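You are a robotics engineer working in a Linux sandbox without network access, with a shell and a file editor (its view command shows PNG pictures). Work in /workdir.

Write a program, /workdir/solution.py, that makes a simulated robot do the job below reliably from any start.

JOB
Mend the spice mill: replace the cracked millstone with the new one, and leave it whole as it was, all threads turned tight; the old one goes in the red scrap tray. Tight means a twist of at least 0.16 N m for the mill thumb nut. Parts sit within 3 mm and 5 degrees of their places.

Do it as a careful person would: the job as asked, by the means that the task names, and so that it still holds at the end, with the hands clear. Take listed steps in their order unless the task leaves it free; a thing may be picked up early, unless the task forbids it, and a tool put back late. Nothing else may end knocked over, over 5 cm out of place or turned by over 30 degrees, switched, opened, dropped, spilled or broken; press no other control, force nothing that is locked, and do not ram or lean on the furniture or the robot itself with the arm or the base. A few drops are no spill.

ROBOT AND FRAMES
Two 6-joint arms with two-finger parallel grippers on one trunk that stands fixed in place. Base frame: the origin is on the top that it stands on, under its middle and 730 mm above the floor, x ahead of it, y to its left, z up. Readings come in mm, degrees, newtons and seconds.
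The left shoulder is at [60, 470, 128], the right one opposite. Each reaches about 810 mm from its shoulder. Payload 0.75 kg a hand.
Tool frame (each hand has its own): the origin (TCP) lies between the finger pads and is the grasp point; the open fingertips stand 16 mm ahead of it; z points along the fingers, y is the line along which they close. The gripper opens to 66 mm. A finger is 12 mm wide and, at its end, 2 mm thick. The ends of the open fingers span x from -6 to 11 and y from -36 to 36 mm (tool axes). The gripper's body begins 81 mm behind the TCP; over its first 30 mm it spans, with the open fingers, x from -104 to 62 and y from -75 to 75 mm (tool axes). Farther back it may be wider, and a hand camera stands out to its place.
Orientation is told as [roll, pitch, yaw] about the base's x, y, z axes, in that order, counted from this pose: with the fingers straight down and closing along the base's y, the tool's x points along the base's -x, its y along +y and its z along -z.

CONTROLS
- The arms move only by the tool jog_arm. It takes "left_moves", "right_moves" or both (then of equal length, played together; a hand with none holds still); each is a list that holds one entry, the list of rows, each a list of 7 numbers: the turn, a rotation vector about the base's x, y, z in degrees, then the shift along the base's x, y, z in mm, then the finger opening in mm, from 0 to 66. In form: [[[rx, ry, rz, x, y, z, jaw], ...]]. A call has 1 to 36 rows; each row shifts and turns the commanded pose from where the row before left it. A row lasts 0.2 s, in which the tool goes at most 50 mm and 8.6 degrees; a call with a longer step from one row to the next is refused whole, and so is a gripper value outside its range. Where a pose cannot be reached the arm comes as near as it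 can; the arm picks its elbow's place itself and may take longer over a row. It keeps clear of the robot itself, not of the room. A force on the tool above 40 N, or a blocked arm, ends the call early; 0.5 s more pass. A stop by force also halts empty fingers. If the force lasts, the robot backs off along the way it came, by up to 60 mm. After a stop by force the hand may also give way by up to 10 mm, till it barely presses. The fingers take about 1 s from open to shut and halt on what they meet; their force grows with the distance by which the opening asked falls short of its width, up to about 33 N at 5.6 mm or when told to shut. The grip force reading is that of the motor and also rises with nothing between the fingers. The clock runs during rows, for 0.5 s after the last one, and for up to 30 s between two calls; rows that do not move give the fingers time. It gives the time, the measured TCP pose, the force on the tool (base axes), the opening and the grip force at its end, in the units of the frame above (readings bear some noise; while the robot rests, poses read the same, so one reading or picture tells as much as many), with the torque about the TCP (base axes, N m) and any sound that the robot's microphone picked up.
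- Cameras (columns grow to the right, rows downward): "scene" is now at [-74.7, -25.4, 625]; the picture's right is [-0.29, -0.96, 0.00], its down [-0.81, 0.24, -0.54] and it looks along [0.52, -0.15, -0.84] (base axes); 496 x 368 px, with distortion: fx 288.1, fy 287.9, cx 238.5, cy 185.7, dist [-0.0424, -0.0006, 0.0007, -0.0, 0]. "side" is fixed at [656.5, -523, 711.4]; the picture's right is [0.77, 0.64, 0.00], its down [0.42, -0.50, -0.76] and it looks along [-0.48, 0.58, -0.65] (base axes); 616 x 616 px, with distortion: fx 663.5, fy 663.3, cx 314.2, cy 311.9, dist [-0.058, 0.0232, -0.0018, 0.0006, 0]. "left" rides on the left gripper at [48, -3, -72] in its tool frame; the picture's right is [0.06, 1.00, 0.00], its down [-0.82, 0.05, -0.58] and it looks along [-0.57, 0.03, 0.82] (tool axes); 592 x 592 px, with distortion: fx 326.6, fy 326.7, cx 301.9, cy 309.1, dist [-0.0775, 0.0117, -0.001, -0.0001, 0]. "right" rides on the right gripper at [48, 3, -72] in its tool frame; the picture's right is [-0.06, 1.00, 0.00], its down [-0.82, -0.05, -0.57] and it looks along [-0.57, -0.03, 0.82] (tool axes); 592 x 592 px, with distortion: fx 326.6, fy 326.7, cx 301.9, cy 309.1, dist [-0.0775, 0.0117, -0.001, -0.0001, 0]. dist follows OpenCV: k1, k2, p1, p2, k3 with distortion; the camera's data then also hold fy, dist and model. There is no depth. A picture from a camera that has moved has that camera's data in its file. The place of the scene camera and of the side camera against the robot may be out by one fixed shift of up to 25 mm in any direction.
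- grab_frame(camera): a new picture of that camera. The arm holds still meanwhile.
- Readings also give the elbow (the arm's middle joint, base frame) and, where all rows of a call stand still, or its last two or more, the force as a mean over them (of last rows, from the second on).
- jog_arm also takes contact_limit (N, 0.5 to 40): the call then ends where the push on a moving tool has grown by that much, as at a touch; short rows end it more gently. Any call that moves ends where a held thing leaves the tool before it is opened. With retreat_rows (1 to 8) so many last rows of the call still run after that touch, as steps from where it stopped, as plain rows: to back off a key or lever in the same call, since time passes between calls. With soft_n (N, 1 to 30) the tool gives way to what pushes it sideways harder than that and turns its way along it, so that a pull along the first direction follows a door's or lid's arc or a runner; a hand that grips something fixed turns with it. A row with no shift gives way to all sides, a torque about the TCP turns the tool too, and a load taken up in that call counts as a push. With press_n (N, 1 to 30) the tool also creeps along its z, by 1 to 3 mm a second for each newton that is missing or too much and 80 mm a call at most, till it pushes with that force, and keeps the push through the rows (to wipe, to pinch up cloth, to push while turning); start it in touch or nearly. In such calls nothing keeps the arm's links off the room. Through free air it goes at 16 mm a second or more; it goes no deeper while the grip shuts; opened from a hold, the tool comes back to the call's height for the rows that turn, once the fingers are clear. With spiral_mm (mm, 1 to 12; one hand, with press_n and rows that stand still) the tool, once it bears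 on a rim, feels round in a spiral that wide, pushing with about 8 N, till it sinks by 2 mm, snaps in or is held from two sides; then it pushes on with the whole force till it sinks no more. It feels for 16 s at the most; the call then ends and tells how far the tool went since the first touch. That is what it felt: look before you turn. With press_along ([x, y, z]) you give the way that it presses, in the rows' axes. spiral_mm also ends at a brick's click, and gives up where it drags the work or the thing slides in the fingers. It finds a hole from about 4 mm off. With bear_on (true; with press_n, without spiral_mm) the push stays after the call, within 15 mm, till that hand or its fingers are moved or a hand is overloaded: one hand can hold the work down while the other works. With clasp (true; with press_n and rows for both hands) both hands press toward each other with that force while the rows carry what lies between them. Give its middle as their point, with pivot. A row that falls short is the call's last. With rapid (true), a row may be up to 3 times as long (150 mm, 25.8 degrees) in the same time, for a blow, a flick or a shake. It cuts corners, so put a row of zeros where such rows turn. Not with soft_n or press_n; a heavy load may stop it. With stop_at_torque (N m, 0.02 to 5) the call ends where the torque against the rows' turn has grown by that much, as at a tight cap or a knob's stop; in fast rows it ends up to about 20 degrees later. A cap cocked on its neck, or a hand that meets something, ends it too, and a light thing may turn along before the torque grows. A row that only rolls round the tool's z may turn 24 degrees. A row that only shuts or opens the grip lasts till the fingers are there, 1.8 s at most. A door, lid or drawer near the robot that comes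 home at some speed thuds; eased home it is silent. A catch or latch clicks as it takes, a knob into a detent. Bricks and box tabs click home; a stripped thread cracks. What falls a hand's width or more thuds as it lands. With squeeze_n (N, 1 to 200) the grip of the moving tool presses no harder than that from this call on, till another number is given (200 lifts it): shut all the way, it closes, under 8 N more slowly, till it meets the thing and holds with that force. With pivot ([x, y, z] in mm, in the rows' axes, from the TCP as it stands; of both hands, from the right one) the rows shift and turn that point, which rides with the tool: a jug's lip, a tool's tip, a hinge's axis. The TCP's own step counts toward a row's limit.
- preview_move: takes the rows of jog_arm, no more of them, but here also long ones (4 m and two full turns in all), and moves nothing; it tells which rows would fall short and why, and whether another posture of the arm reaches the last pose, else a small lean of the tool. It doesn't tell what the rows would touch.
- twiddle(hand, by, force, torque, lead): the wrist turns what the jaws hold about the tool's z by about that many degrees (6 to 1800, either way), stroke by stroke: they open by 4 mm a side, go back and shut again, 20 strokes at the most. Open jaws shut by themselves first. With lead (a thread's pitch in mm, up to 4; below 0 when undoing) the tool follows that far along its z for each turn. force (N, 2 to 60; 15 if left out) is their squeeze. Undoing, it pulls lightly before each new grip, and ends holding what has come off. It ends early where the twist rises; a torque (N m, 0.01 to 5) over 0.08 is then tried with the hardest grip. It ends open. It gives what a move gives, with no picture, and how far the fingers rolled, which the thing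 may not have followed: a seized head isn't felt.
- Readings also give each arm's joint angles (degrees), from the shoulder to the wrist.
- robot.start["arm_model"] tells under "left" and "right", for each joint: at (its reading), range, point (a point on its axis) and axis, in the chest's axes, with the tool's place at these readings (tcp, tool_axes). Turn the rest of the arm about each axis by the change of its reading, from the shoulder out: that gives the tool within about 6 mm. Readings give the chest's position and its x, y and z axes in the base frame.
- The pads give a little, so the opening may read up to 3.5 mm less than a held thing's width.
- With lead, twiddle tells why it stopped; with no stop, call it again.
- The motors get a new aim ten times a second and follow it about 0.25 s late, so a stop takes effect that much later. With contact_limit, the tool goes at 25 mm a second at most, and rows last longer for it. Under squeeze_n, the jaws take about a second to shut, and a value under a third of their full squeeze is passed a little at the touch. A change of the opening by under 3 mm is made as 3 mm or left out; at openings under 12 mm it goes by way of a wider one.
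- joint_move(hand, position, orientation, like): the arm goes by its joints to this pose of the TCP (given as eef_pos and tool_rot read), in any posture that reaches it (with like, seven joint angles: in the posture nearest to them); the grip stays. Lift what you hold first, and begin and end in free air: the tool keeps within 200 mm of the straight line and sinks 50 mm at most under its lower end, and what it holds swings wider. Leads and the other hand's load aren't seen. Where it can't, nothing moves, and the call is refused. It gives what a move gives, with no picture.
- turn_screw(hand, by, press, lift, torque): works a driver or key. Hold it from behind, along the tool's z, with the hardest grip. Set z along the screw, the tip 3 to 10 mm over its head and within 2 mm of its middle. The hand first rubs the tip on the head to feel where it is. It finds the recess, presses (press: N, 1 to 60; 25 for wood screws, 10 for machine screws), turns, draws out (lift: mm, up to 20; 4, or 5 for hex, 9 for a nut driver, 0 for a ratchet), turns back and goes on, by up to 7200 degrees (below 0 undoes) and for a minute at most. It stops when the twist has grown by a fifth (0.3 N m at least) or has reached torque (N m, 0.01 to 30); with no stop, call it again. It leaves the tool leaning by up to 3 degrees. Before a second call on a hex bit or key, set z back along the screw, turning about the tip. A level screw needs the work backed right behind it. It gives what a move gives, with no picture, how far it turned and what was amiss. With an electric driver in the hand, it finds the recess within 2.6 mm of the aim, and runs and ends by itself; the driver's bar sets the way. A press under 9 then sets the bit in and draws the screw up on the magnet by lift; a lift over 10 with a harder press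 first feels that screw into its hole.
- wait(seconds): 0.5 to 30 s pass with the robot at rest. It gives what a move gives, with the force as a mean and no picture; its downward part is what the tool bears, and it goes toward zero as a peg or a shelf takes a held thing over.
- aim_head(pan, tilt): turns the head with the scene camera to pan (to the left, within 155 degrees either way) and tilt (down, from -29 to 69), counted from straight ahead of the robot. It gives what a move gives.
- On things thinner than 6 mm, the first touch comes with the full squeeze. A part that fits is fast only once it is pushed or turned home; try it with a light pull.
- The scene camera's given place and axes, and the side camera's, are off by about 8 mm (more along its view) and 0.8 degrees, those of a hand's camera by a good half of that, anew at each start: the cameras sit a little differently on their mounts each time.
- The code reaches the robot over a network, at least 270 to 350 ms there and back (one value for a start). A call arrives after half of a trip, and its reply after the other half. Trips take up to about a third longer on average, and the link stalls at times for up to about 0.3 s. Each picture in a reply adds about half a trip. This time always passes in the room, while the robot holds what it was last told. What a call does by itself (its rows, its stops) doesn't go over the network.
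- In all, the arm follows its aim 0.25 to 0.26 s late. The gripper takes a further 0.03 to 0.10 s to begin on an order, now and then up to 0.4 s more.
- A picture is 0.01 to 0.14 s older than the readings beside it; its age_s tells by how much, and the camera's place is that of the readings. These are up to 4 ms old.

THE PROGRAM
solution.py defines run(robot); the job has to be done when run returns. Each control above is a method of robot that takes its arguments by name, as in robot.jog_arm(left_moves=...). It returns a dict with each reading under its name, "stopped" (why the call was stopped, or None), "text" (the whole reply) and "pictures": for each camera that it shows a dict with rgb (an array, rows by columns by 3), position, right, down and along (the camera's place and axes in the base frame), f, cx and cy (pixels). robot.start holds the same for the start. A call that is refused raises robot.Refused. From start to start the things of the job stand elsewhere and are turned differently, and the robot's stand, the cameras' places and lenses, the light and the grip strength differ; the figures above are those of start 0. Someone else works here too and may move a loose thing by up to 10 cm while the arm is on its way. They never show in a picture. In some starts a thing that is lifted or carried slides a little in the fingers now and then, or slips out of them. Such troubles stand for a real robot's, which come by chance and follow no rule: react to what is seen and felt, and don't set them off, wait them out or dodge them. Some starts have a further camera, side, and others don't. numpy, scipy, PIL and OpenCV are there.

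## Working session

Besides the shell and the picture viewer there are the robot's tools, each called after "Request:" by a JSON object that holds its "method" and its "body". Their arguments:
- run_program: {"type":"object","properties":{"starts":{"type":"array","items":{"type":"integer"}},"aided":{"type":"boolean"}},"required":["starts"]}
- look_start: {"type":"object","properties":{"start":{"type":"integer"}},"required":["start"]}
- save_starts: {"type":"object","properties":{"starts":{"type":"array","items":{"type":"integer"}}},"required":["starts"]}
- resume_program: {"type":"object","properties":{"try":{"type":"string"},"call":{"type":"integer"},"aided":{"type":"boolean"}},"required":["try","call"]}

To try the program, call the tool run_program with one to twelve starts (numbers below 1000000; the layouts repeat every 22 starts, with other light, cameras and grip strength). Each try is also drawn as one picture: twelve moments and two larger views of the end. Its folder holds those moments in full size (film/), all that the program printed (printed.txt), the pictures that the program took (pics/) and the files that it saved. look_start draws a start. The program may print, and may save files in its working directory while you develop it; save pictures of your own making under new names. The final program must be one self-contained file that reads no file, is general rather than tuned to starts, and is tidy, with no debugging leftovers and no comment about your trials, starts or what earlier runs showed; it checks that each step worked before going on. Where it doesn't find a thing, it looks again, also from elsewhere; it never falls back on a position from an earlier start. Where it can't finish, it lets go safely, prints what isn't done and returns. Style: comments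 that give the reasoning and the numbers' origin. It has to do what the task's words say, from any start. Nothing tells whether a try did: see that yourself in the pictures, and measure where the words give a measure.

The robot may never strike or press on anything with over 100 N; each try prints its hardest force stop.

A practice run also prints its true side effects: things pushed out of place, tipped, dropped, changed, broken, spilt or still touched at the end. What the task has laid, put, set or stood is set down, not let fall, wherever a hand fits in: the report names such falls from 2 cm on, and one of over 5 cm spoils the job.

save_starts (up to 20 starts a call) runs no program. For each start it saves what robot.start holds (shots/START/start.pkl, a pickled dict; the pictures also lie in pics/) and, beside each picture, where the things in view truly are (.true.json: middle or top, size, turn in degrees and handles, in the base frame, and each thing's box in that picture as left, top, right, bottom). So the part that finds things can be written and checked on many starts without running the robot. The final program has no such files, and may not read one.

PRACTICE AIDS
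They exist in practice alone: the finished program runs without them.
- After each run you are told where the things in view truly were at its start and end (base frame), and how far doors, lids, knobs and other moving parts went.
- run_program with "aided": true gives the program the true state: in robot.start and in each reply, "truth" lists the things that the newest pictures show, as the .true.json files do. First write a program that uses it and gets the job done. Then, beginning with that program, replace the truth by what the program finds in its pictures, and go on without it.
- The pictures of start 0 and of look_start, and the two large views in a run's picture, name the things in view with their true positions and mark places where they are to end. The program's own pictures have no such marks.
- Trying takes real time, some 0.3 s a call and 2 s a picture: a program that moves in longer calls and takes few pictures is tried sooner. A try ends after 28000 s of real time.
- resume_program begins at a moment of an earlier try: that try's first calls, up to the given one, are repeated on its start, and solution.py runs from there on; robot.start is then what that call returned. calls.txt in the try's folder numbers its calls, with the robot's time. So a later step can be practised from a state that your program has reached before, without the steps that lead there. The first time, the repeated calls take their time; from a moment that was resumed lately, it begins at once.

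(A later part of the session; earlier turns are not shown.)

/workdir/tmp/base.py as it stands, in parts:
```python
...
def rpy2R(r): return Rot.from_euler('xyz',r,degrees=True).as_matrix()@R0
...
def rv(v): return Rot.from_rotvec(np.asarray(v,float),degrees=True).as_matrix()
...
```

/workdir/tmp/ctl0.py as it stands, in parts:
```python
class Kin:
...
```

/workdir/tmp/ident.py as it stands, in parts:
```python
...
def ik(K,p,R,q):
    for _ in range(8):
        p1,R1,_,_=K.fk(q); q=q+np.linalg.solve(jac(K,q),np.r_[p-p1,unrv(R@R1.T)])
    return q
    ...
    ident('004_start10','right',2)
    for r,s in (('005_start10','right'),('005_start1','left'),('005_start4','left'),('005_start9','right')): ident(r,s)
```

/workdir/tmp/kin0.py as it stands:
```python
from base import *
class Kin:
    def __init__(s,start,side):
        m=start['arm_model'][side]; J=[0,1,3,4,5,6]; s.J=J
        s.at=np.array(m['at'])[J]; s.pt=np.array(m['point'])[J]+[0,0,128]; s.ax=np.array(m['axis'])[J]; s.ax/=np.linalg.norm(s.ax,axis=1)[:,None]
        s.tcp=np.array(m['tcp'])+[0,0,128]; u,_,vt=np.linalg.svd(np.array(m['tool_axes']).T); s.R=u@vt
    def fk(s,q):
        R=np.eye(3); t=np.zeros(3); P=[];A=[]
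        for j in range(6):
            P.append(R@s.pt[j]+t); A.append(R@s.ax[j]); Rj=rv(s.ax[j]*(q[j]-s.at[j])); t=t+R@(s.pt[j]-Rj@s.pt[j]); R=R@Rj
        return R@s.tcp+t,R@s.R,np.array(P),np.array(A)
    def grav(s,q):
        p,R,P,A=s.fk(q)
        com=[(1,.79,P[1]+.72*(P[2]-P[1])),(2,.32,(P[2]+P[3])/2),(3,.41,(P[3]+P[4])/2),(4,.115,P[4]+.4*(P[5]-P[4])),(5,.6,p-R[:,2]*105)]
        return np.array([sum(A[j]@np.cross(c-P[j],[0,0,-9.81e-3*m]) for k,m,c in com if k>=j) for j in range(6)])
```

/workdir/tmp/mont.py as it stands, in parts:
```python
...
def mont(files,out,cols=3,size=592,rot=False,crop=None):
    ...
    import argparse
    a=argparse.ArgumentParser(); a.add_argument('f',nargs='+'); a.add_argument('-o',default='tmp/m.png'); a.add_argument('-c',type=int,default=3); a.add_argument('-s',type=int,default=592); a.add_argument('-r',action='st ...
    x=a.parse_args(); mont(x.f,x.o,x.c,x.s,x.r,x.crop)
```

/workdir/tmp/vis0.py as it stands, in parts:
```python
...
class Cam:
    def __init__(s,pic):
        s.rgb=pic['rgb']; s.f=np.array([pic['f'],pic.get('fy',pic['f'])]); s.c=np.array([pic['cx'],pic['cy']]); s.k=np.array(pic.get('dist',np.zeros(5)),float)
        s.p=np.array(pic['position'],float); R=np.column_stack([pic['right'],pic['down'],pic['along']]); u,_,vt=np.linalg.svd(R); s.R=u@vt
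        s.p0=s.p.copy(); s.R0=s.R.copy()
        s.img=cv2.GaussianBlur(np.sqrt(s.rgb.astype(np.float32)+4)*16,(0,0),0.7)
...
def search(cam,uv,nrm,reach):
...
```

Request:
{"method": "run_program", "body": {"starts": [10,4], "aided": true}}

```text
start 10: the program ran to its end; ended at 462 s after 117 calls; force stops 0; side effects: none; picture: runs/007_start10/film.png
truly, at the start (base frame, mm): spice mill base middle [171.0, -23.0, 82.0], turned -91.0 degrees; new millstone middle [201.0, 196.0, 28.0], turned -94.0 degrees; drive sleeve middle [171.0, -23.0, 118.0], turned -91.0 degrees; mill hood middle [171.0, -23.0, 68.0], turned -91.0 degrees; mill hopper middle [171.0, -23.0, 110.0], turned -91.0 degrees; mill crank middle [170.0, -56.0, 157.0], turned -91.0 degrees; mill thumb nut middle [171.0, -23.0, 161.0], turned -91.0 degrees; cracked millstone middle [171.0, -23.0, 73.0], turned -91.0 degrees; scrap top [92.0, -226.0, 4.0], turned -106.0 degrees; leaflet middle [472.0, -80.0, 133.0], turned -73.0 degrees; red scrap tray middle [92.0, -226.0, 15.0], turned -106.0 degrees
truly, at the end (base frame, mm): spice mill base middle [171.0, -23.0, 82.0], turned -91.0 degrees; new millstone middle [201.0, 196.0, 28.0], turned -94.0 degrees; drive sleeve middle [171.0, -23.0, 118.0], turned -91.0 degrees; mill hood middle [171.0, -23.0, 68.0], turned -91.0 degrees; mill hopper middle [171.0, -23.0, 110.0], turned -91.0 degrees; mill crank middle [170.0, -56.0, 157.0], turned -91.0 degrees; mill thumb nut middle [171.0, -23.0, 161.0], turned -91.0 degrees; cracked millstone middle [171.0, -23.0, 73.0], turned -91.0 degrees; scrap top [92.0, -226.0, 4.0], turned -106.0 degrees; red scrap tray middle [92.0, -226.0, 15.0], turned -106.0 degrees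; leaflet middle [472.0, -80.0, 133.0], turned -73.0 degrees; millstone board middle [123.0, 220.0, 5.0], turned -100.0 degrees

start 4: the program ran to its end; ended at 463 s after 117 calls; force stops 0; side effects: none; picture: runs/007_start4/film.png
truly, at the start (base frame, mm): spice mill base middle [154.0, 3.0, 82.0], turned -116.0 degrees; new millstone middle [195.0, 282.0, 31.0], turned 170.0 degrees; drive sleeve middle [154.0, 3.0, 118.0], turned -116.0 degrees; mill hood middle [154.0, 3.0, 68.0], turned -116.0 degrees; mill hopper middle [154.0, 3.0, 110.0], turned -116.0 degrees; mill crank middle [140.0, -27.0, 157.0], turned -116.0 degrees; mill thumb nut middle [154.0, 3.0, 161.0], turned -116.0 degrees; cracked millstone middle [154.0, 3.0, 73.0], turned -116.0 degrees; scrap top [84.0, -222.0, 4.0], turned -61.0 degrees; leaflet middle [466.0, -46.0, 133.0], turned -103.0 degrees; red scrap tray middle [84.0, -222.0, 15.0], turned -61.0 degrees; millstone board middle [148.0, 260.0, 5.0], turned -95.0 degrees
truly, at the end (base frame, mm): spice mill base middle [154.0, 3.0, 82.0], turned -116.0 degrees; new millstone middle [195.0, 282.0, 31.0], turned 170.0 degrees; drive sleeve middle [154.0, 3.0, 118.0], turned -116.0 degrees; mill hood middle [154.0, 3.0, 68.0], turned -116.0 degrees; mill hopper middle [154.0, 3.0, 110.0], turned -116.0 degrees; mill crank middle [140.0, -27.0, 157.0], turned -116.0 degrees; mill thumb nut middle [154.0, 3.0, 161.0], turned -116.0 degrees; cracked millstone middle [154.0, 3.0, 73.0], turned -116.0 degrees; scrap top [84.0, -222.0, 4.0], turned -61.0 degrees; red scrap tray middle [84.0, -222.0, 15.0], turned -61.0 degrees; millstone board middle [148.0, 260.0, 5.0], turned -95.0 degrees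; leaflet middle [466.0, -46.0, 133.0], turned -103.0 degrees
```

```bash
cd /workdir; cat runs/007_*/out.txt
```

```text
ramp1 [1.04 1.41 1.51] [0.88 1.47 1.46] [1.07 1.54 1.65]
ramp.7 [0.64 0.56 2.65] [0.82 1.15 1.27] [0.66 0.94 1.1 ]
dith4 [0.74 0.5  2.46] [0.65 0.7  0.95] [0.34 0.68 2.01]
dith6 [0.54 0.76 2.12] [0.79 0.49 1.24] [0.69 0.52 2.11]
dith2 [0.53 0.89 3.17] [0.44 0.69 1.3 ] [0.5  0.49 1.67]
dith4b [0.93 0.42 1.89] [0.53 0.38 1.66] [0.3  0.48 1.36]
ramp1 [0.86 1.52 2.02] [0.68 0.76 3.46] [0.76 1.2  2.06]
ramp.7 [0.95 0.86 3.72] [0.73 0.84 2.62] [0.56 0.76 1.99]
dith4 [0.71 1.19 2.62] [0.34 0.87 3.24] [0.71 0.63 2.11]
dith6 [0.67 0.43 1.97] [0.9  0.71 1.22] [0.73 0.75 1.62]
dith2 [0.78 0.78 4.94] [0.89 0.93 2.09] [0.56 0.76 3.46]
dith4b [0.48 0.67 2.02] [0.6  0.39 1.89] [0.6  0.33 2.26]
```

```bash
cd /workdir; cat > tmp/ident3.py <<'E'
import sys; sys.path.insert(0,'tmp')
from ident import *
run,side=sys.argv[1:3]; lo,hi=map(int,sys.argv[3:5])
L=pickle.load(open(f'runs/{run}/log.pkl','rb')); st=L[0][2]; K=Kin(st,side)
p=np.array(st[side+'_eef_pos'])+[-1,0,5]; R=rpy2R([0,0,0]); prev=None
for i,(n,k,o) in enumerate(L[1:]):
    if n=='jog_arm' and side+'_moves' in k:
        q=np.array(o[side+'_joint angles'])[K.J]; q=ik(K,np.array(o[side+'_eef_pos']),rpy2R(o[side+'_tool_rot']),q)
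        for r in k[side+'_moves'][0]:
            p=p+r[3:6]; R=rv(r[:3])@R
        c=ik(K,p,R,q)
        if prev is not None and lo<=i<hi: print(i,'cmd-q',c-q,'dcmd',c-prev,'pos',p-o[side+'_eef_pos'],'F',o[side+'_wrist_force'])
        prev=c
E
python3 tmp/ident3.py 007_start4 left 98 117; python3 tmp/ident3.py 007_start4 left 22 38
```

```text
98 cmd-q [ 0.18 -0.31  0.12 -0.48 -0.13  0.77] dcmd [ 0.04  0.46 -0.96 -0.15  0.21  0.01] pos [0.04 0.47 1.97] F [-0.1, -0.2, -0.8]
99 cmd-q [ 0.11 -0.58  0.1  -0.32 -0.17  0.73] dcmd [-0.16  1.12  0.12 -0.09 -0.52 -0.07] pos [0.05 0.74 4.35] F [0.2, 2.0, -1.3]
100 cmd-q [ 0.1  -0.41 -0.63 -0.44  0.3   0.5 ] dcmd [-0.07 -0.25 -0.06  0.16 -0.02 -0.04] pos [0.57 0.42 6.62] F [0.1, -0.2, -0.5]
101 cmd-q [ 0.24 -0.32 -0.43 -0.54  0.03  0.51] dcmd [-0.01  0.18 -0.74 -0.11  0.47 -0.24] pos [-0.11 -0.3   4.89] F [0.5, 0.3, -0.6]
102 cmd-q [ 0.23 -0.67  0.48 -0.43 -0.44  0.62] dcmd [ 0.69 -1.19  0.36 -0.11  0.85  0.56] pos [-0.58  0.8   3.1 ] F [0.6, -3.3, 3.1]
103 cmd-q [ 0.25 -0.6   0.93 -0.4  -0.77  0.86] dcmd [-0.02 -0.37  0.95  0.12 -0.5   0.11] pos [-0.85  0.51  0.2 ] F [-1.4, 5.3, -2.4]
104 cmd-q [ 0.11 -0.68  0.05 -0.26 -0.24  0.64] dcmd [ 0.03  0.07  0.45  0.03 -0.32  0.24] pos [-0.11  0.62  5.3 ] F [0.7, -0.1, -0.2]
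105 cmd-q [ 0.21 -0.8   0.01 -0.37 -0.16  0.92] dcmd [-0.62  0.39 -1.01  0.15  0.19 -0.69] pos [-0.69  0.94  6.58] F [1.3, -3.9, 1.9]
106 cmd-q [ 0.19 -0.81  0.26 -0.46 -0.27  0.88] dcmd [ 0.11 -0.11 -0.06 -0.12  0.1   0.28] pos [-0.26  1.25  5.45] F [1.2, -3.9, 2.4]
107 cmd-q [ 0.14 -0.69  0.27 -0.33 -0.23  0.85] dcmd [-0.02 -0.03  0.27 -0.09 -0.12 -0.04] pos [-0.23  1.17  4.32] F [0.7, -3.8, 1.4]
108 cmd-q [ 0.22 -0.9   0.47 -0.29 -0.74  0.85] dcmd [-0.82 -0.92  3.09  0.14 -1.99 -0.77] pos [-0.84  0.09  4.96] F [0.0, 1.7, -2.7]
109 cmd-q [ 0.14 -0.81  0.27 -0.27 -0.53  0.48] dcmd [ 0.09 -0.19  0.19  0.03 -0.51 -0.  ] pos [-0.25  0.32  5.3 ] F [-0.1, 0.5, -1.8]
110 cmd-q [ 0.15 -0.62  0.08 -0.24 -0.32  0.8 ] dcmd [-0.08  0.08 -0.2   0.02  0.21 -0.38] pos [-0.46  0.14  4.74] F [-0.6, 2.2, -2.0]
111 cmd-q [ 0.14 -0.44  0.52 -0.31 -0.63  0.66] dcmd [ 0.6   2.83 -6.2   0.01  3.58  0.89] pos [-0.1  -0.19  1.08] F [-0.4, 1.1, -0.8]
112 cmd-q [ 0.21 -0.4  -0.04 -0.43 -0.19  0.7 ] dcmd [-0.01  0.16  0.46 -0.05 -0.31 -0.12] pos [-0.34 -0.03  3.61] F [-0.2, 2.8, -2.6]
113 cmd-q [ 0.22 -0.47  0.   -0.34 -0.28  0.83] dcmd [ 0.07  0.04 -0.57 -0.12  0.44  0.04] pos [-0.68 -0.16  3.95] F [0.4, -1.4, 0.5]
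114 cmd-q [ 0.19 -0.5   0.14 -0.45 -0.37  0.99] dcmd [ 0.38 -1.89  3.36  0.08 -1.57  0.51] pos [-0.08 -0.    3.42] F [-0.7, 3.8, -2.6]
115 cmd-q [ 0.25 -0.56  0.17 -0.32 -0.16  0.97] dcmd [-0.03 -0.03  0.15 -0.1  -0.11  0.14] pos [-1.18  0.75  3.78] F [0.0, 0.1, -0.4]
116 cmd-q [ 0.19 -0.61  0.21 -0.45 -0.33  0.99] dcmd [ 0.06 -0.06  0.03  0.13  0.22 -0.01] pos [-0.18  0.5   3.95] F [-0.2, 2.2, -2.5]
22 cmd-q [ 0.09 -0.91 -0.18 -0.17 -0.6   0.43] dcmd [-0.21  0.49 -0.67 -0.16  0.41 -0.46] pos [-0.01 -0.67  8.47] F [-0.3, 1.9, -1.9]
23 cmd-q [ 0.06 -0.55 -0.7  -0.25 -0.32  0.39] dcmd [-0.07  0.35  0.46  0.13 -1.34  0.06] pos [ 0.7  -1.59  8.25] F [-0.4, 3.7, -2.1]
24 cmd-q [-0.01 -0.39 -0.3  -0.28 -0.37  0.32] dcmd [-0.03  0.4  -0.6  -0.09  0.32 -0.05] pos [ 1.22 -1.01  4.82] F [-0.1, 4.4, -2.2]
25 cmd-q [ 0.05 -0.58 -0.48 -0.31 -0.2   0.38] dcmd [-0.06  0.15  0.42 -0.02 -0.06 -0.07] pos [ 0.74 -0.64  7.3 ] F [0.4, -3.0, 0.8]
26 cmd-q [ 0.19 -1.18 -0.3  -0.21 -0.4   0.63] dcmd [ 0.61 -1.41 -0.11 -0.04  1.32  0.6 ] pos [-0.93  0.17 11.3 ] F [1.2, -4.4, 1.8]
27 cmd-q [ 0.26 -1.36 -0.08 -0.46 -0.6   0.74] dcmd [ 0.14 -0.64  0.25  0.1  -0.23  0.27] pos [-0.7   0.48 11.7 ] F [0.1, -4.4, 1.1]
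28 cmd-q [ 0.11 -0.86 -0.58 -0.3  -0.22  0.23] dcmd [ 0.06 -0.21  0.26 -0.24 -0.21  0.1 ] pos [ 0.14 -0.22 10.1 ] F [1.0, -5.0, 1.8]
29 cmd-q [ 0.13 -0.69 -0.22 -0.42 -0.43  0.32] dcmd [-0.64  0.94 -0.58  0.2   0.02 -0.99] pos [ 0.46 -0.5   6.88] F [0.2, -2.1, 1.4]
30 cmd-q [ 0.16 -0.55 -0.85 -0.35 -0.15  0.46] dcmd [ 0.03  0.19  0.32 -0.16 -0.18  0.1 ] pos [ 0.19 -1.38  8.95] F [-0.7, 2.0, -1.3]
31 cmd-q [ 0.17 -0.5  -0.43 -0.18 -0.14  0.51] dcmd [ 0.03  0.17 -0.68  0.07  0.3   0.14] pos [-0.68 -0.56  6.43] F [1.2, -3.0, 2.4]
32 cmd-q [ 0.24 -0.87 -0.32 -0.23 -0.38  0.49] dcmd [-0.75 -1.06  3.59  0.19 -2.06 -0.7 ] pos [-1.09 -0.74  8.86] F [-0.6, 1.4, -2.2]
33 cmd-q [ 0.23 -1.19 -0.09 -0.27 -0.59  0.56] dcmd [ 0.08 -0.3   0.02 -0.07 -0.21 -0.03] pos [-0.9  -0.22 10.3 ] F [0.2, 1.2, -1.7]
34 cmd-q [ 0.19 -0.83 -0.52 -0.23 -0.23  0.23] dcmd [-0.02 -0.32  0.24 -0.04 -0.21  0.07] pos [-0.61 -0.6   9.54] F [0.3, -4.8, 1.9]
35 cmd-q [ 0.42 -0.16 -0.25 -0.45 -0.42  0.5 ] dcmd [ 0.54  3.05 -6.53  0.03  3.77  0.23] pos [-1.65 -2.03  2.68] F [-1.1, 6.2, -2.9]
36 cmd-q [ 0.11 -0.66 -0.08 -0.22 -0.62  0.35] dcmd [ 0.24  0.58  0.39 -0.2  -0.23  0.29] pos [ 0.01 -1.06  6.01] F [-0.2, -1.5, 1.5]
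37 cmd-q [ 0.07 -1.06  0.13 -0.25 -0.64  0.4 ] dcmd [-0.31 -0.49  0.15  0.23 -0.2  -0.15] pos [0.17 0.21 8.25] F [-0.2, -5.3, 2.4]
```

```bash
mkdir -p /workdir/src; cd /workdir; cat > src/a_geom.py <<'E'
import cv2
import numpy as np
from scipy.optimize import least_squares
from scipy.spatial.transform import Rotation

# --------------------------------------------------------------------------
# Geometry.  Millimetres and degrees throughout; a pose is a 4 x 4 matrix.
# --------------------------------------------------------------------------

UP = np.array([0.0, 0.0, 1.0])
FINGERS_DOWN = np.diag([-1.0, 1.0, -1.0])   # the tool at roll = pitch = yaw = 0


class Trouble(Exception):
    """A step did not work out."""


def turn(vector):
    """Rotation matrix of a rotation vector."""
    return cv2.Rodrigues(np.radians(np.asarray(vector, float)))[0]


def turn_vector(matrix):
    return Rotation.from_matrix(matrix[:3, :3]).as_rotvec(degrees=True)


def pose(place=(0, 0, 0), rotation=None):
    matrix = np.eye(4)
    matrix[:3, 3] = place
    if rotation is not None:
        matrix[:3, :3] = rotation
    return matrix


def upright(place, yaw=0.0):
    return pose(place, turn([0, 0, yaw]))


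def raised(matrix, height):
    """The pose moved up along the base's z."""
    return pose(height * UP) @ matrix


def inverse(matrix):
    back = matrix[:3, :3].T
    return pose(-back @ matrix[:3, 3], back)


def carry(matrix, points):
    return np.asarray(points, float) @ matrix[:3, :3].T + matrix[:3, 3]


def nudged(matrix, change, pivot):
    """The pose turned by change[3:] about a pivot, then shifted by change[:3]."""
    rotation = turn(change[3:])
    return pose(pivot - rotation @ pivot + change[:3], rotation) @ matrix


def squared(matrix):
    """The nearest true rotation to a matrix of rounded numbers."""
    left, _, right = np.linalg.svd(matrix)
    return left @ right


def bearing(vector):
    return np.degrees(np.arctan2(vector[1], vector[0]))


def heading(angle):
    return np.array([np.cos(np.radians(angle)), np.sin(np.radians(angle)), 0.0])


def yaw_of(matrix):
    return bearing(matrix[:3, 0])


def tilt_of(matrix):
    return np.degrees(np.arccos(np.clip(matrix[2, 2], -1, 1)))


def wrap(angle, period=360.0):
    return (angle + period / 2) % period - period / 2


def length(vectors):
    return np.linalg.norm(vectors, axis=-1)


E
cat > src/b_shape.py <<'E'
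# --------------------------------------------------------------------------
# Shapes: where a part is solid, and which edges it shows to a camera.
# --------------------------------------------------------------------------

SKIN = 0.35   # solids are shrunk by this much so that they don't hide their own edges


def line(start, end, spacing=2.5):
    """Points and tangents along a straight edge."""
    start, end = np.array(start, float), np.array(end, float)
    count = max(3, int(length(end - start) / spacing))
    share = (np.arange(count) + 0.5) / count
    return (start + share[:, None] * (end - start),
            np.tile((end - start) / length(end - start), (count, 1)))


def ring(radius, z, centre=(0, 0)):
    count = int(14 + 1.3 * radius)
    angle = np.arange(count) * 2 * np.pi / count
    cos, sin = np.cos(angle), np.sin(angle)
    return (np.column_stack([centre[0] + radius * cos, centre[1] + radius * sin, np.full(count, z)]),
            np.column_stack([-sin, cos, 0 * angle]))


class Lathe:
    """A turned body.  Its profile is a loop of (radius, z, marks): 'r' marks a
    corner that shows as a ring, 'w' an outer wall from there to the next corner."""

    def __init__(self, profile, centre=(0.0, 0.0)):
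        self.profile, self.centre = profile, np.array(centre, float)
        corners = np.array([corner[:2] for corner in profile], float)
        self.low = corners[:, 1].min() - 1
        cells = (corners - [0, self.low]) * 8
        grid = np.zeros((int(cells[:, 1].max()) + 9, int(cells[:, 0].max()) + 9), np.uint8)
        cv2.fillPoly(grid, [np.round(cells).astype(np.int32)], 1)
        self.grid = cv2.distanceTransform(grid, cv2.DIST_L2, 3) > 8 * SKIN + 1

    def solid(self, points):
        radius = np.hypot(points[..., 0] - self.centre[0], points[..., 1] - self.centre[1])
        column = np.minimum(radius * 8, self.grid.shape[1] - 1).astype(int)
        row = np.clip((points[..., 2] - self.low) * 8, 0, self.grid.shape[0] - 1).astype(int)
        return self.grid[row, column]

    def edges(self, eye):
        found = []
        away = eye[:2] - self.centre
        for (r0, z0, marks), (r1, z1, _) in zip(self.profile, self.profile[1:] + self.profile[:1]):
            if 'r' in marks:
                found.append(ring(r0, z0, self.centre))
            if 'w' in marks:
                # A cone's outline is where the line of sight grazes it.
                cosine = (r0 + (r1 - r0) * (eye[2] - z0) / (z1 - z0)) / max(length(away), 1e-6)
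                for sign in (1, -1) if abs(cosine) < 1 else ():
                    out = heading(bearing(away) + sign * np.degrees(np.arccos(cosine)))[:2]
                    found.append(line([*(self.centre + r0 * out), z0], [*(self.centre + r1 * out), z1]))
        return found


class Prism:
    """An upright prism on a convex outline (corners counter-clockwise).  Corners
    that are rounded on the real part are left out of the edges by 'trim'."""

    def __init__(self, corners, z0, z1, levels, trim=0.0, spacing=2.5):
        self.corners, self.z0, self.z1 = np.array(corners, float), z0, z1
        ends = np.roll(self.corners, -1, 0)
        along = (ends - self.corners) / length(ends - self.corners)[:, None]
        self.normals = along[:, ::-1] * [1, -1]
        self.offsets = (self.normals * self.corners).sum(1)
        self.lines = [line([*a, z], [*b, z], spacing) for z in levels
                      for a, b in zip(self.corners + trim * along, ends - trim * along)]
        if not trim:
            self.lines += [line([*corner, z0], [*corner, z1], spacing) for corner in self.corners]

    def solid(self, points):
        within = (points[..., 2] > self.z0 + SKIN) & (points[..., 2] < self.z1 - SKIN)
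        within[within] = (points[within][:, :2] @ self.normals.T < self.offsets - SKIN).all(-1)
        return within

    def edges(self, eye):
        return self.lines


def polygon(sides, across_flats, first_flat=0.0):
    radius = across_flats / 2 / np.cos(np.pi / sides)
    return [radius * heading(first_flat + (k + 0.5) * 360 / sides)[:2] for k in range(sides)]


class Shape:
    """Bodies that move as one, each with its pose in the shape's frame."""

    def __init__(self, bodies, height):
        self.bodies = [body if isinstance(body, tuple) else (body, np.eye(4)) for body in bodies]
        self.height = height

    def solid(self, points):
        return np.any([body.solid(carry(inverse(at), points)) for body, at in self.bodies], 0)

    def edges(self, eye):
        return [(carry(at, points), tangents @ at[:3, :3].T) for body, at in self.bodies
                for points, tangents in body.edges(carry(inverse(at), eye))]


class Fingers:
    """Both fingers in the tool frame.  The corners were triangulated from hand
    camera pictures at several openings: the tip, 16 mm ahead of the TCP, spans
    x = -1.5 to 8.4; the inner face recedes by 1 in 10 and the back by 4.4 in 10."""

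    height = 0.0

    def __init__(self, opening):
        self.half = opening / 2

    def solid(self, points):
        x, y, back = points[..., 0], abs(points[..., 1]) - self.half, 16 - points[..., 2]
        bulge = np.clip(back - 38, 0, 12) * 1.2
        return ((back > -0.7) & (back < 75) & (y > 0.1 * back - 0.7) & (y < 2.2 + 0.46 * back + bulge)
                & (x > -2.3 - 0.37 * back) & (x < 9.2 + 0.2 * back + bulge))

    def edges(self, eye):
        edges = [line([7.0, 0, 16], [0.0, 0, 16], 1.0),
                 line([-2.25, 0.11, 13.9], [-25.8, 6.7, -50], 3.0),
                 line([8.7, 2.08, 14.3], [16.45, 19.5, -25], 2.0)]
        return [((points + [0, self.half, 0]) * [1, sign, 1], tangents * [1, sign, 1])
                for sign in (1, -1) for points, tangents in edges]


E
cat > src/c_parts.py <<'E'
BASE = Shape([Prism(polygon(4, 132), 0, 30.3, (0, 30.3), trim=10, spacing=6),
              Prism(polygon(4, 127), 30, 34.2, (34.2,), trim=10, spacing=6),
              Lathe([(0, 34, ''), (42, 34, 'w'), (42, 52, 'r'), (4, 52, 'w'), (4, 163, 'r'), (0, 163, '')])], 163)
HOOD = Shape([Lathe([(45, 0, ''), (49.6, 0, ''), (49.6, 2.5, 'r'), (47, 2.6, 'w'), (47, 44.7, 'rw'), (23.1, 55, 'rw'),
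                     (23.1, 68, 'r'), (20.5, 68, 'r'), (20.5, 53, ''), (45, 42, '')])], 68)
HOPPER = Shape([Lathe([(18, 0, ''), (20, 0, 'rw'), (20, 10, ''), (23, 10, 'w'), (29, 18.6, 'w'), (29, 35.7, 'r'),
                       (26.6, 35.7, 'r'), (26.6, 19.5, ''), (18, 10, '')])], 36)
SLEEVE = Shape([Lathe([(4.5, 0, ''), (9.95, 0, 'w'), (9.95, 55.5, ''), (4.5, 55.5, '')])], 66)
CRANK = Shape([Lathe([(4.5, 0, ''), (12.5, 0, 'rw'), (12.5, 12, ''), (4.5, 12, '')]),
               Prism([(8, -8), (70, -8), (70, 8), (8, 8)], 2, 10, (), trim=5),
               Lathe([(0, 10, ''), (11.5, 10, ''), (11.5, 38, ''), (0, 38, '')], (65, 0))], 12)
NUT = Shape([Lathe([(4.1, 0, ''), (11, 0, 'rw'), (11, 4, ''), (14.9, 4, 'w'), (14.9, 13.5, ''), (14.06, 15, 'r'),
                    (4.1, 15, 'r')])], 15)
WHOLE = Shape([BASE]+[(s, pose(z * UP)) for s, z in ((HOOD, 34), (HOPPER, 92), (SLEEVE, 85), (CRANK, 140.5), (NUT, 153))], 168)


E
cat > src/d_view.py <<'E'
# --------------------------------------------------------------------------
# Pictures, and fitting a shape's edges to them.
# --------------------------------------------------------------------------

class Fit:
    """A pose found in a picture.  'support' is the share of the edge points that
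    should be in sight and do lie on an edge, 'spread' the covariance of the pose."""

    def __init__(self, at, support=0.0, count=0, score=0.0, spread=None):
        self.at, self.support, self.count, self.score, self.spread = at, support, count, score, spread


class View:
    """One picture with its camera.  'at' is the camera's pose (x right, y down,
    z ahead) and 'blinds' lists the (shape, pose) pairs that may hide things."""

    def __init__(self, picture):
        self.rgb = np.ascontiguousarray(picture['rgb'][..., :3])
        self.size = np.array(self.rgb.shape[1::-1])
        self.focal = np.array([picture['f'], picture.get('fy', picture['f'])], float)
        self.middle = np.array([picture['cx'], picture['cy']], float)
        self.lens = np.array(picture.get('dist', np.zeros(5)), float)
        self.at = pose(picture['position'],
                       squared(np.column_stack([picture[axis] for axis in ('right', 'down', 'along')])))
        self.blinds = []
        # The square root gives edges in the shade a weight like that of lit ones.
        self.tone = cv2.GaussianBlur(16 * np.sqrt(self.rgb.astype(np.float32) + 4), (0, 0), 0.7)
        self.ridges = {}

    def project(self, points):
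        local = (np.asarray(points, float) - self.at[:3, 3]) @ self.at[:3, :3]
        depth = np.maximum(local[..., 2], 1.0)
        x, y = local[..., 0] / depth, local[..., 1] / depth
        r2 = np.minimum(x * x + y * y, 3.0)
        k1, k2, p1, p2, k3 = self.lens
        gain = 1 + r2 * (k1 + r2 * (k2 + r2 * k3))
        return np.stack([x * gain + 2 * p1 * x * y + p2 * (r2 + 2 * x * x),
                         y * gain + 2 * p2 * x * y + p1 * (r2 + 2 * y * y)], -1) * self.focal + self.middle

    def on_level(self, pixels, z):
        """Where the rays through these pixels meet the height z."""
        matrix = np.array([[self.focal[0], 0, self.middle[0]], [0, self.focal[1], self.middle[1]], [0, 0, 1]])
        flat = cv2.undistortPoints(np.asarray(pixels, float).reshape(-1, 1, 2), matrix, self.lens)[:, 0]
        rays = np.column_stack([flat, np.ones(len(flat))]) @ self.at[:3, :3].T
        return self.at[:3, 3] + rays * ((z - self.at[2, 3]) / np.minimum(rays[:, 2], -1e-3))[:, None]

    def holds(self, pixels, margin=0):
        return ((pixels >= margin) & (pixels <= self.size - 1 - margin)).all(-1)

    def in_sight(self, points, blinds):
        """Which points lie in the picture with no solid between them and the lens."""
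        seen = self.holds(self.project(points), 5)
        towards = self.at[:3, 3] - points
        far = length(towards)
        # Fine steps near the point, where its own part hides it; coarser ones beyond.
        steps = np.cumsum(np.linspace(0.6, 3.4, 130))
        for shape, at in blinds:
            ids = np.flatnonzero(seen)
            share = np.minimum(steps / far[ids, None], 0.9)
            path = points[ids, None] + share[..., None] * towards[ids, None]
            seen[ids] = ~shape.solid(carry(inverse(at), path)).any(1)
        return seen

    def outline(self, shape, at, blinds=()):
        """The shape's edge points in sight, in its own frame, with their tangents."""
        edges = shape.edges(carry(inverse(at), self.at[:3, 3]))
        points, tangents = (np.vstack(part) for part in zip(*edges))
        own = [] if isinstance(shape, Fingers) else [(shape, at)]
        seen = self.in_sight(carry(at, points), own + list(blinds) + self.blinds)
        return points[seen], tangents[seen]

    def across(self, points, tangents, at):
        """Pixels of edge points, and unit normals of the edges there."""
        pixels = self.project(carry(at, points))
        along = self.project(carry(at, points + 0.1 * tangents)) - pixels
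        return pixels, along[:, ::-1] * [1, -1] / (length(along)[:, None] + 1e-9)

    def steps_across(self, pixels, normals, reach):
        """Offsets and weights of the four clearest colour steps along each normal."""
        offsets = np.arange(-reach - 1, reach + 1.01, 0.5)
        probes = pixels[:, None] + offsets[:, None] * normals[:, None]
        along = (normals[:, ::-1] * [1, -1])[:, None]
        profile = sum(cv2.remap(self.tone, (probes + k * along).astype(np.float32), None, cv2.INTER_LINEAR,
                                borderMode=cv2.BORDER_REPLICATE) for k in (-1.5, -0.5, 0.5, 1.5)) / 4
        slope = length(profile[:, 2:] - profile[:, :-2])
        before, here, after = slope[:, :-2], slope[:, 1:-1], slope[:, 2:]
        peaks = np.where((here >= after) & (here > before), here, 0)
        exact = offsets[2:-2] + 0.25 * (before - after) / np.minimum(before - 2 * here + after, -1e-6)
        best = np.argsort(-peaks, 1)[:, :4]
        strength = np.take_along_axis(peaks, best, 1)
        # Grain stays under a slope of about 2.5 a pixel; from 14 on a step is beyond doubt.
        weight = np.sqrt(np.clip((strength - 2.5) / 11.5, 0, 1))
        return np.where(strength > 0, np.take_along_axis(exact, best, 1), 0), weight

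    def ridge_maps(self, slack):
        """Edge strength for eight directions, each edge widened by 'slack' pixels."""
        if slack not in self.ridges:
            soft = cv2.GaussianBlur(self.tone, (0, 0), 1.0)
            dx, dy = cv2.Sobel(soft, -1, 1, 0) / 8, cv2.Sobel(soft, -1, 0, 1) / 8
            slopes = np.array([length(dx * np.float32(c) + dy * np.float32(s))
                               for c, s, _ in (heading(22.5 * k) for k in range(8))])
            clear = np.sqrt(np.clip((slopes - 1.5) / 9, 0, 1)) * (slopes / (slopes.max(0) + 1e-6)) ** 8
            disc = cv2.getStructuringElement(cv2.MORPH_ELLIPSE, (2 * slack + 1,) * 2)
            self.ridges[slack] = np.array([cv2.blur(cv2.dilate(layer, disc), (slack + 1 | 1,) * 2)
                                           for layer in clear])
        return self.ridges[slack]

    def sweep(self, shape, guess, shifts, blinds=(), slack=2, keep=4):
        """Coarse search: the best few distinct poses among the guess's shifts."""
        points, tangents = self.outline(shape, guess, blinds)
        if len(points) < 10:
            return [(0.0, guess)]
        points, tangents = (part[::len(points) // 250 + 1] for part in (points, tangents))
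        normals = self.across(points, tangents, guess)[1]
        layer = np.round(np.degrees(np.arctan2(normals[:, 1], normals[:, 0])) / 22.5).astype(int) % 8
        pixels = np.round(self.project(carry(guess, points) + shifts[:, None])).astype(int)
        inside = self.holds(pixels)
        pixels = np.clip(pixels, 0, self.size - 1)
        scores = (self.ridge_maps(slack)[layer, pixels[..., 1], pixels[..., 0]] * inside).mean(1)
        found = []
        for _ in range(keep):
            best = scores.argmax()
            if scores[best] <= 0:
                break
            found.append((scores[best], pose(shifts[best]) @ guess))
            scores[abs(pixels[:, ::10] - pixels[best, ::10]).max(-1).mean(1) < 2 * slack + 1] = 0
        return found or [(0.0, guess)]

    def refine(self, shape, start, prior, doubt, blinds=(), reaches=(7, 4, 2.5)):
        """Pull the shape's edges onto the picture's.  'doubt' gives the standard
        deviations of the prior pose: three shifts, three turns about its middle."""
        at, stiffness = start, np.diag(1 / np.asarray(doubt, float) ** 2)
        middle = shape.height / 2 * UP
        for stage, reach in enumerate(reaches):
            if stage != 1:
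                points, tangents = self.outline(shape, at, blinds)
            if len(points) < 10:
                return Fit(start)
            anchors, normals = self.across(points, tangents, at)
            offsets, weights = self.steps_across(anchors, normals, reach)
            rows = np.arange(len(points))
            for width in reach * np.array([0.6, 0.45, 0.33, 0.27]):
                world, pivot = carry(at, points), carry(at, middle)
                pixels = self.project(world)
                gaps = offsets - ((pixels - anchors) * normals).sum(1)[:, None]
                belief = weights * np.exp(-0.5 * (gaps / width) ** 2)
                choice = belief.argmax(1)
                gap, belief = gaps[rows, choice], belief[rows, choice]
                moves = [np.broadcast_to(axis, world.shape) for axis in np.eye(3)]
                moves += [np.cross(np.radians(axis), world - pivot) for axis in np.eye(3)]
                slopes = np.column_stack([((self.project(world + 0.05 * move) - pixels) * normals).sum(1) / 0.05
                                          for move in moves])
                # Neighbouring points share their errors, so each counts as if good to 1.5 px.
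                weighted = slopes.T * belief / 1.5 ** 2
                strayed = np.r_[pivot - carry(prior, middle), turn_vector(at @ inverse(prior))]
                firmness = weighted @ slopes + stiffness
                at = nudged(at, np.linalg.solve(firmness, weighted @ gap - stiffness @ strayed), pivot)
        support = np.mean((abs(gap) < 1.0) & (belief > 0.15))
        penalty = 0.5 * strayed @ stiffness @ strayed
        return Fit(at, support, len(points), (belief.sum() - penalty) / (len(points) + 10), np.linalg.inv(firmness))

    def find(self, shape, prior, doubt, within=0.0, yaws=(0,), blinds=(), tries=3):
        """Search up to 'within' mm sideways and over some yaws, then refine."""
        starts = [(1.0, prior)]
        if within:
            # Steps of about three pixels, coarser (with wider edges) for a wide search.
            pixel = length(carry(prior, shape.height / 2 * UP) - self.at[:3, 3]) / self.focal[0]
            slack = int(np.clip(within / pixel / 25, 2, 5))
            ticks = np.arange(0, within + 1e-6, 1.4 * slack * pixel)
            ticks = np.r_[-ticks[:0:-1], ticks]
            shifts = np.array([(x, y, 0) for x in ticks for y in ticks])
            starts = [start for yaw in yaws for start in
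                      self.sweep(shape, prior @ upright((0, 0, 0), yaw), shifts, blinds, slack, tries)]
            starts = sorted(starts, key=lambda start: -start[0])[:tries]
        return max((self.refine(shape, start, prior, doubt, blinds) for _, start in starts),
                   key=lambda fit: fit.score)


E
cat > tmp/dev.py <<'E'
import sys, glob, pickle, time
sys.path.insert(0,'/workdir/tmp')
from mont import mont
for _f in sorted(glob.glob('/workdir/src/[a-y]_*.py')): exec(compile(open(_f).read(),_f,'exec'))
np.set_printoptions(suppress=True,precision=2,linewidth=190)
def load(run): return pickle.load(open(f'/workdir/runs/{run}/log.pkl','rb'))
def frames(run,cam=None):
    L=load(run); out=[]; last=None
    for i,(n,k,o) in enumerate(L):
        if 'left_eef_pos' in o: last=o
        if n=='grab_frame' and (cam is None or k['camera']==cam): out.append(dict(i=i,cam=k['camera'],pic=o['pictures'][k['camera']],read=last,truth={t['name']:t for t in o.get('truth',[])}))
    return out
def overlay(v,items,zoom=2,crop=None,rot=True):
    im=cv2.resize(v.rgb,None,fx=zoom,fy=zoom,interpolation=cv2.INTER_CUBIC); allp=[]
    for it in items:
        shape,at=it[:2]; P,T=v.outline(shape,at,it[2] if len(it)>2 else ())
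        if len(P)==0: continue
        px,n=v.across(P,T,at); off,w=v.steps_across(px,n,2.5); ok=((abs(off)<1)&(w>.2)).any(1); allp.append(px)
        for p,o in zip(px,ok): cv2.circle(im,tuple(np.round(((p+.5)*zoom-.5)*8).astype(int)),8,(0,255,0) if o else (255,0,255),-1,cv2.LINE_AA,3)
    if crop and allp:
        a=np.vstack(allp); c=(a.min(0)+a.max(0))/2; h=min(295,max(60,(a.max(0)-a.min(0)).max()/2+crop)); c=np.clip(c,h,v.size-h); x0,y0=((c-h)*zoom).astype(int); n=int(2*h*zoom); im=im[max(y0,0):y0+n,max(x0,0):x0+n]
    return np.ascontiguousarray(im[::-1,::-1]) if rot else im
E
cat > tmp/t1.py <<'E'
from dev import *
ims=[]
for run in ('005_start1','005_start9'):
    for f in frames(run)[:10]:
        v=View(f['pic']); s=f['cam']; tool=pose(f['read'][s+'_eef_pos'],Rotation.from_euler('xyz',f['read'][s+'_tool_rot'],degrees=True).as_matrix()@FINGERS_DOWN)
        v.blinds=[(Fingers(66),tool)]; b=f['truth']['spice mill base']; M=upright(np.array(b['centre'])*[1,1,0],b['yaw'])
        t=time.time(); r=v.find(WHOLE,M,[15,15,10,4,4,4],30); print(run,r.at[:3,3]-M[:3,3],turn_vector(r.at@inverse(M)),round(r.support,2),r.count,round(r.score,2),np.sqrt(np.diag(r.spread)),round(time.time()-t,2))
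        ims.append(overlay(v,[(WHOLE,r.at)],crop=10))
mont([ims[i] for i in (2,8,12,18)],'tmp/m.png',4,450)
E
PYTHONPATH=tmp python3 tmp/t1.py
```

```text
Traceback (most recent call last):
  File "/workdir/tmp/t1.py", line 1, in <module>
    from dev import *
  File "/workdir/tmp/dev.py", line 3, in <module>
    from mont import mont
  File "/workdir/tmp/mont.py", line 1, in <module>
    import sys, numpy as np, cv2
ModuleNotFoundError: No module named 'cv2'
```

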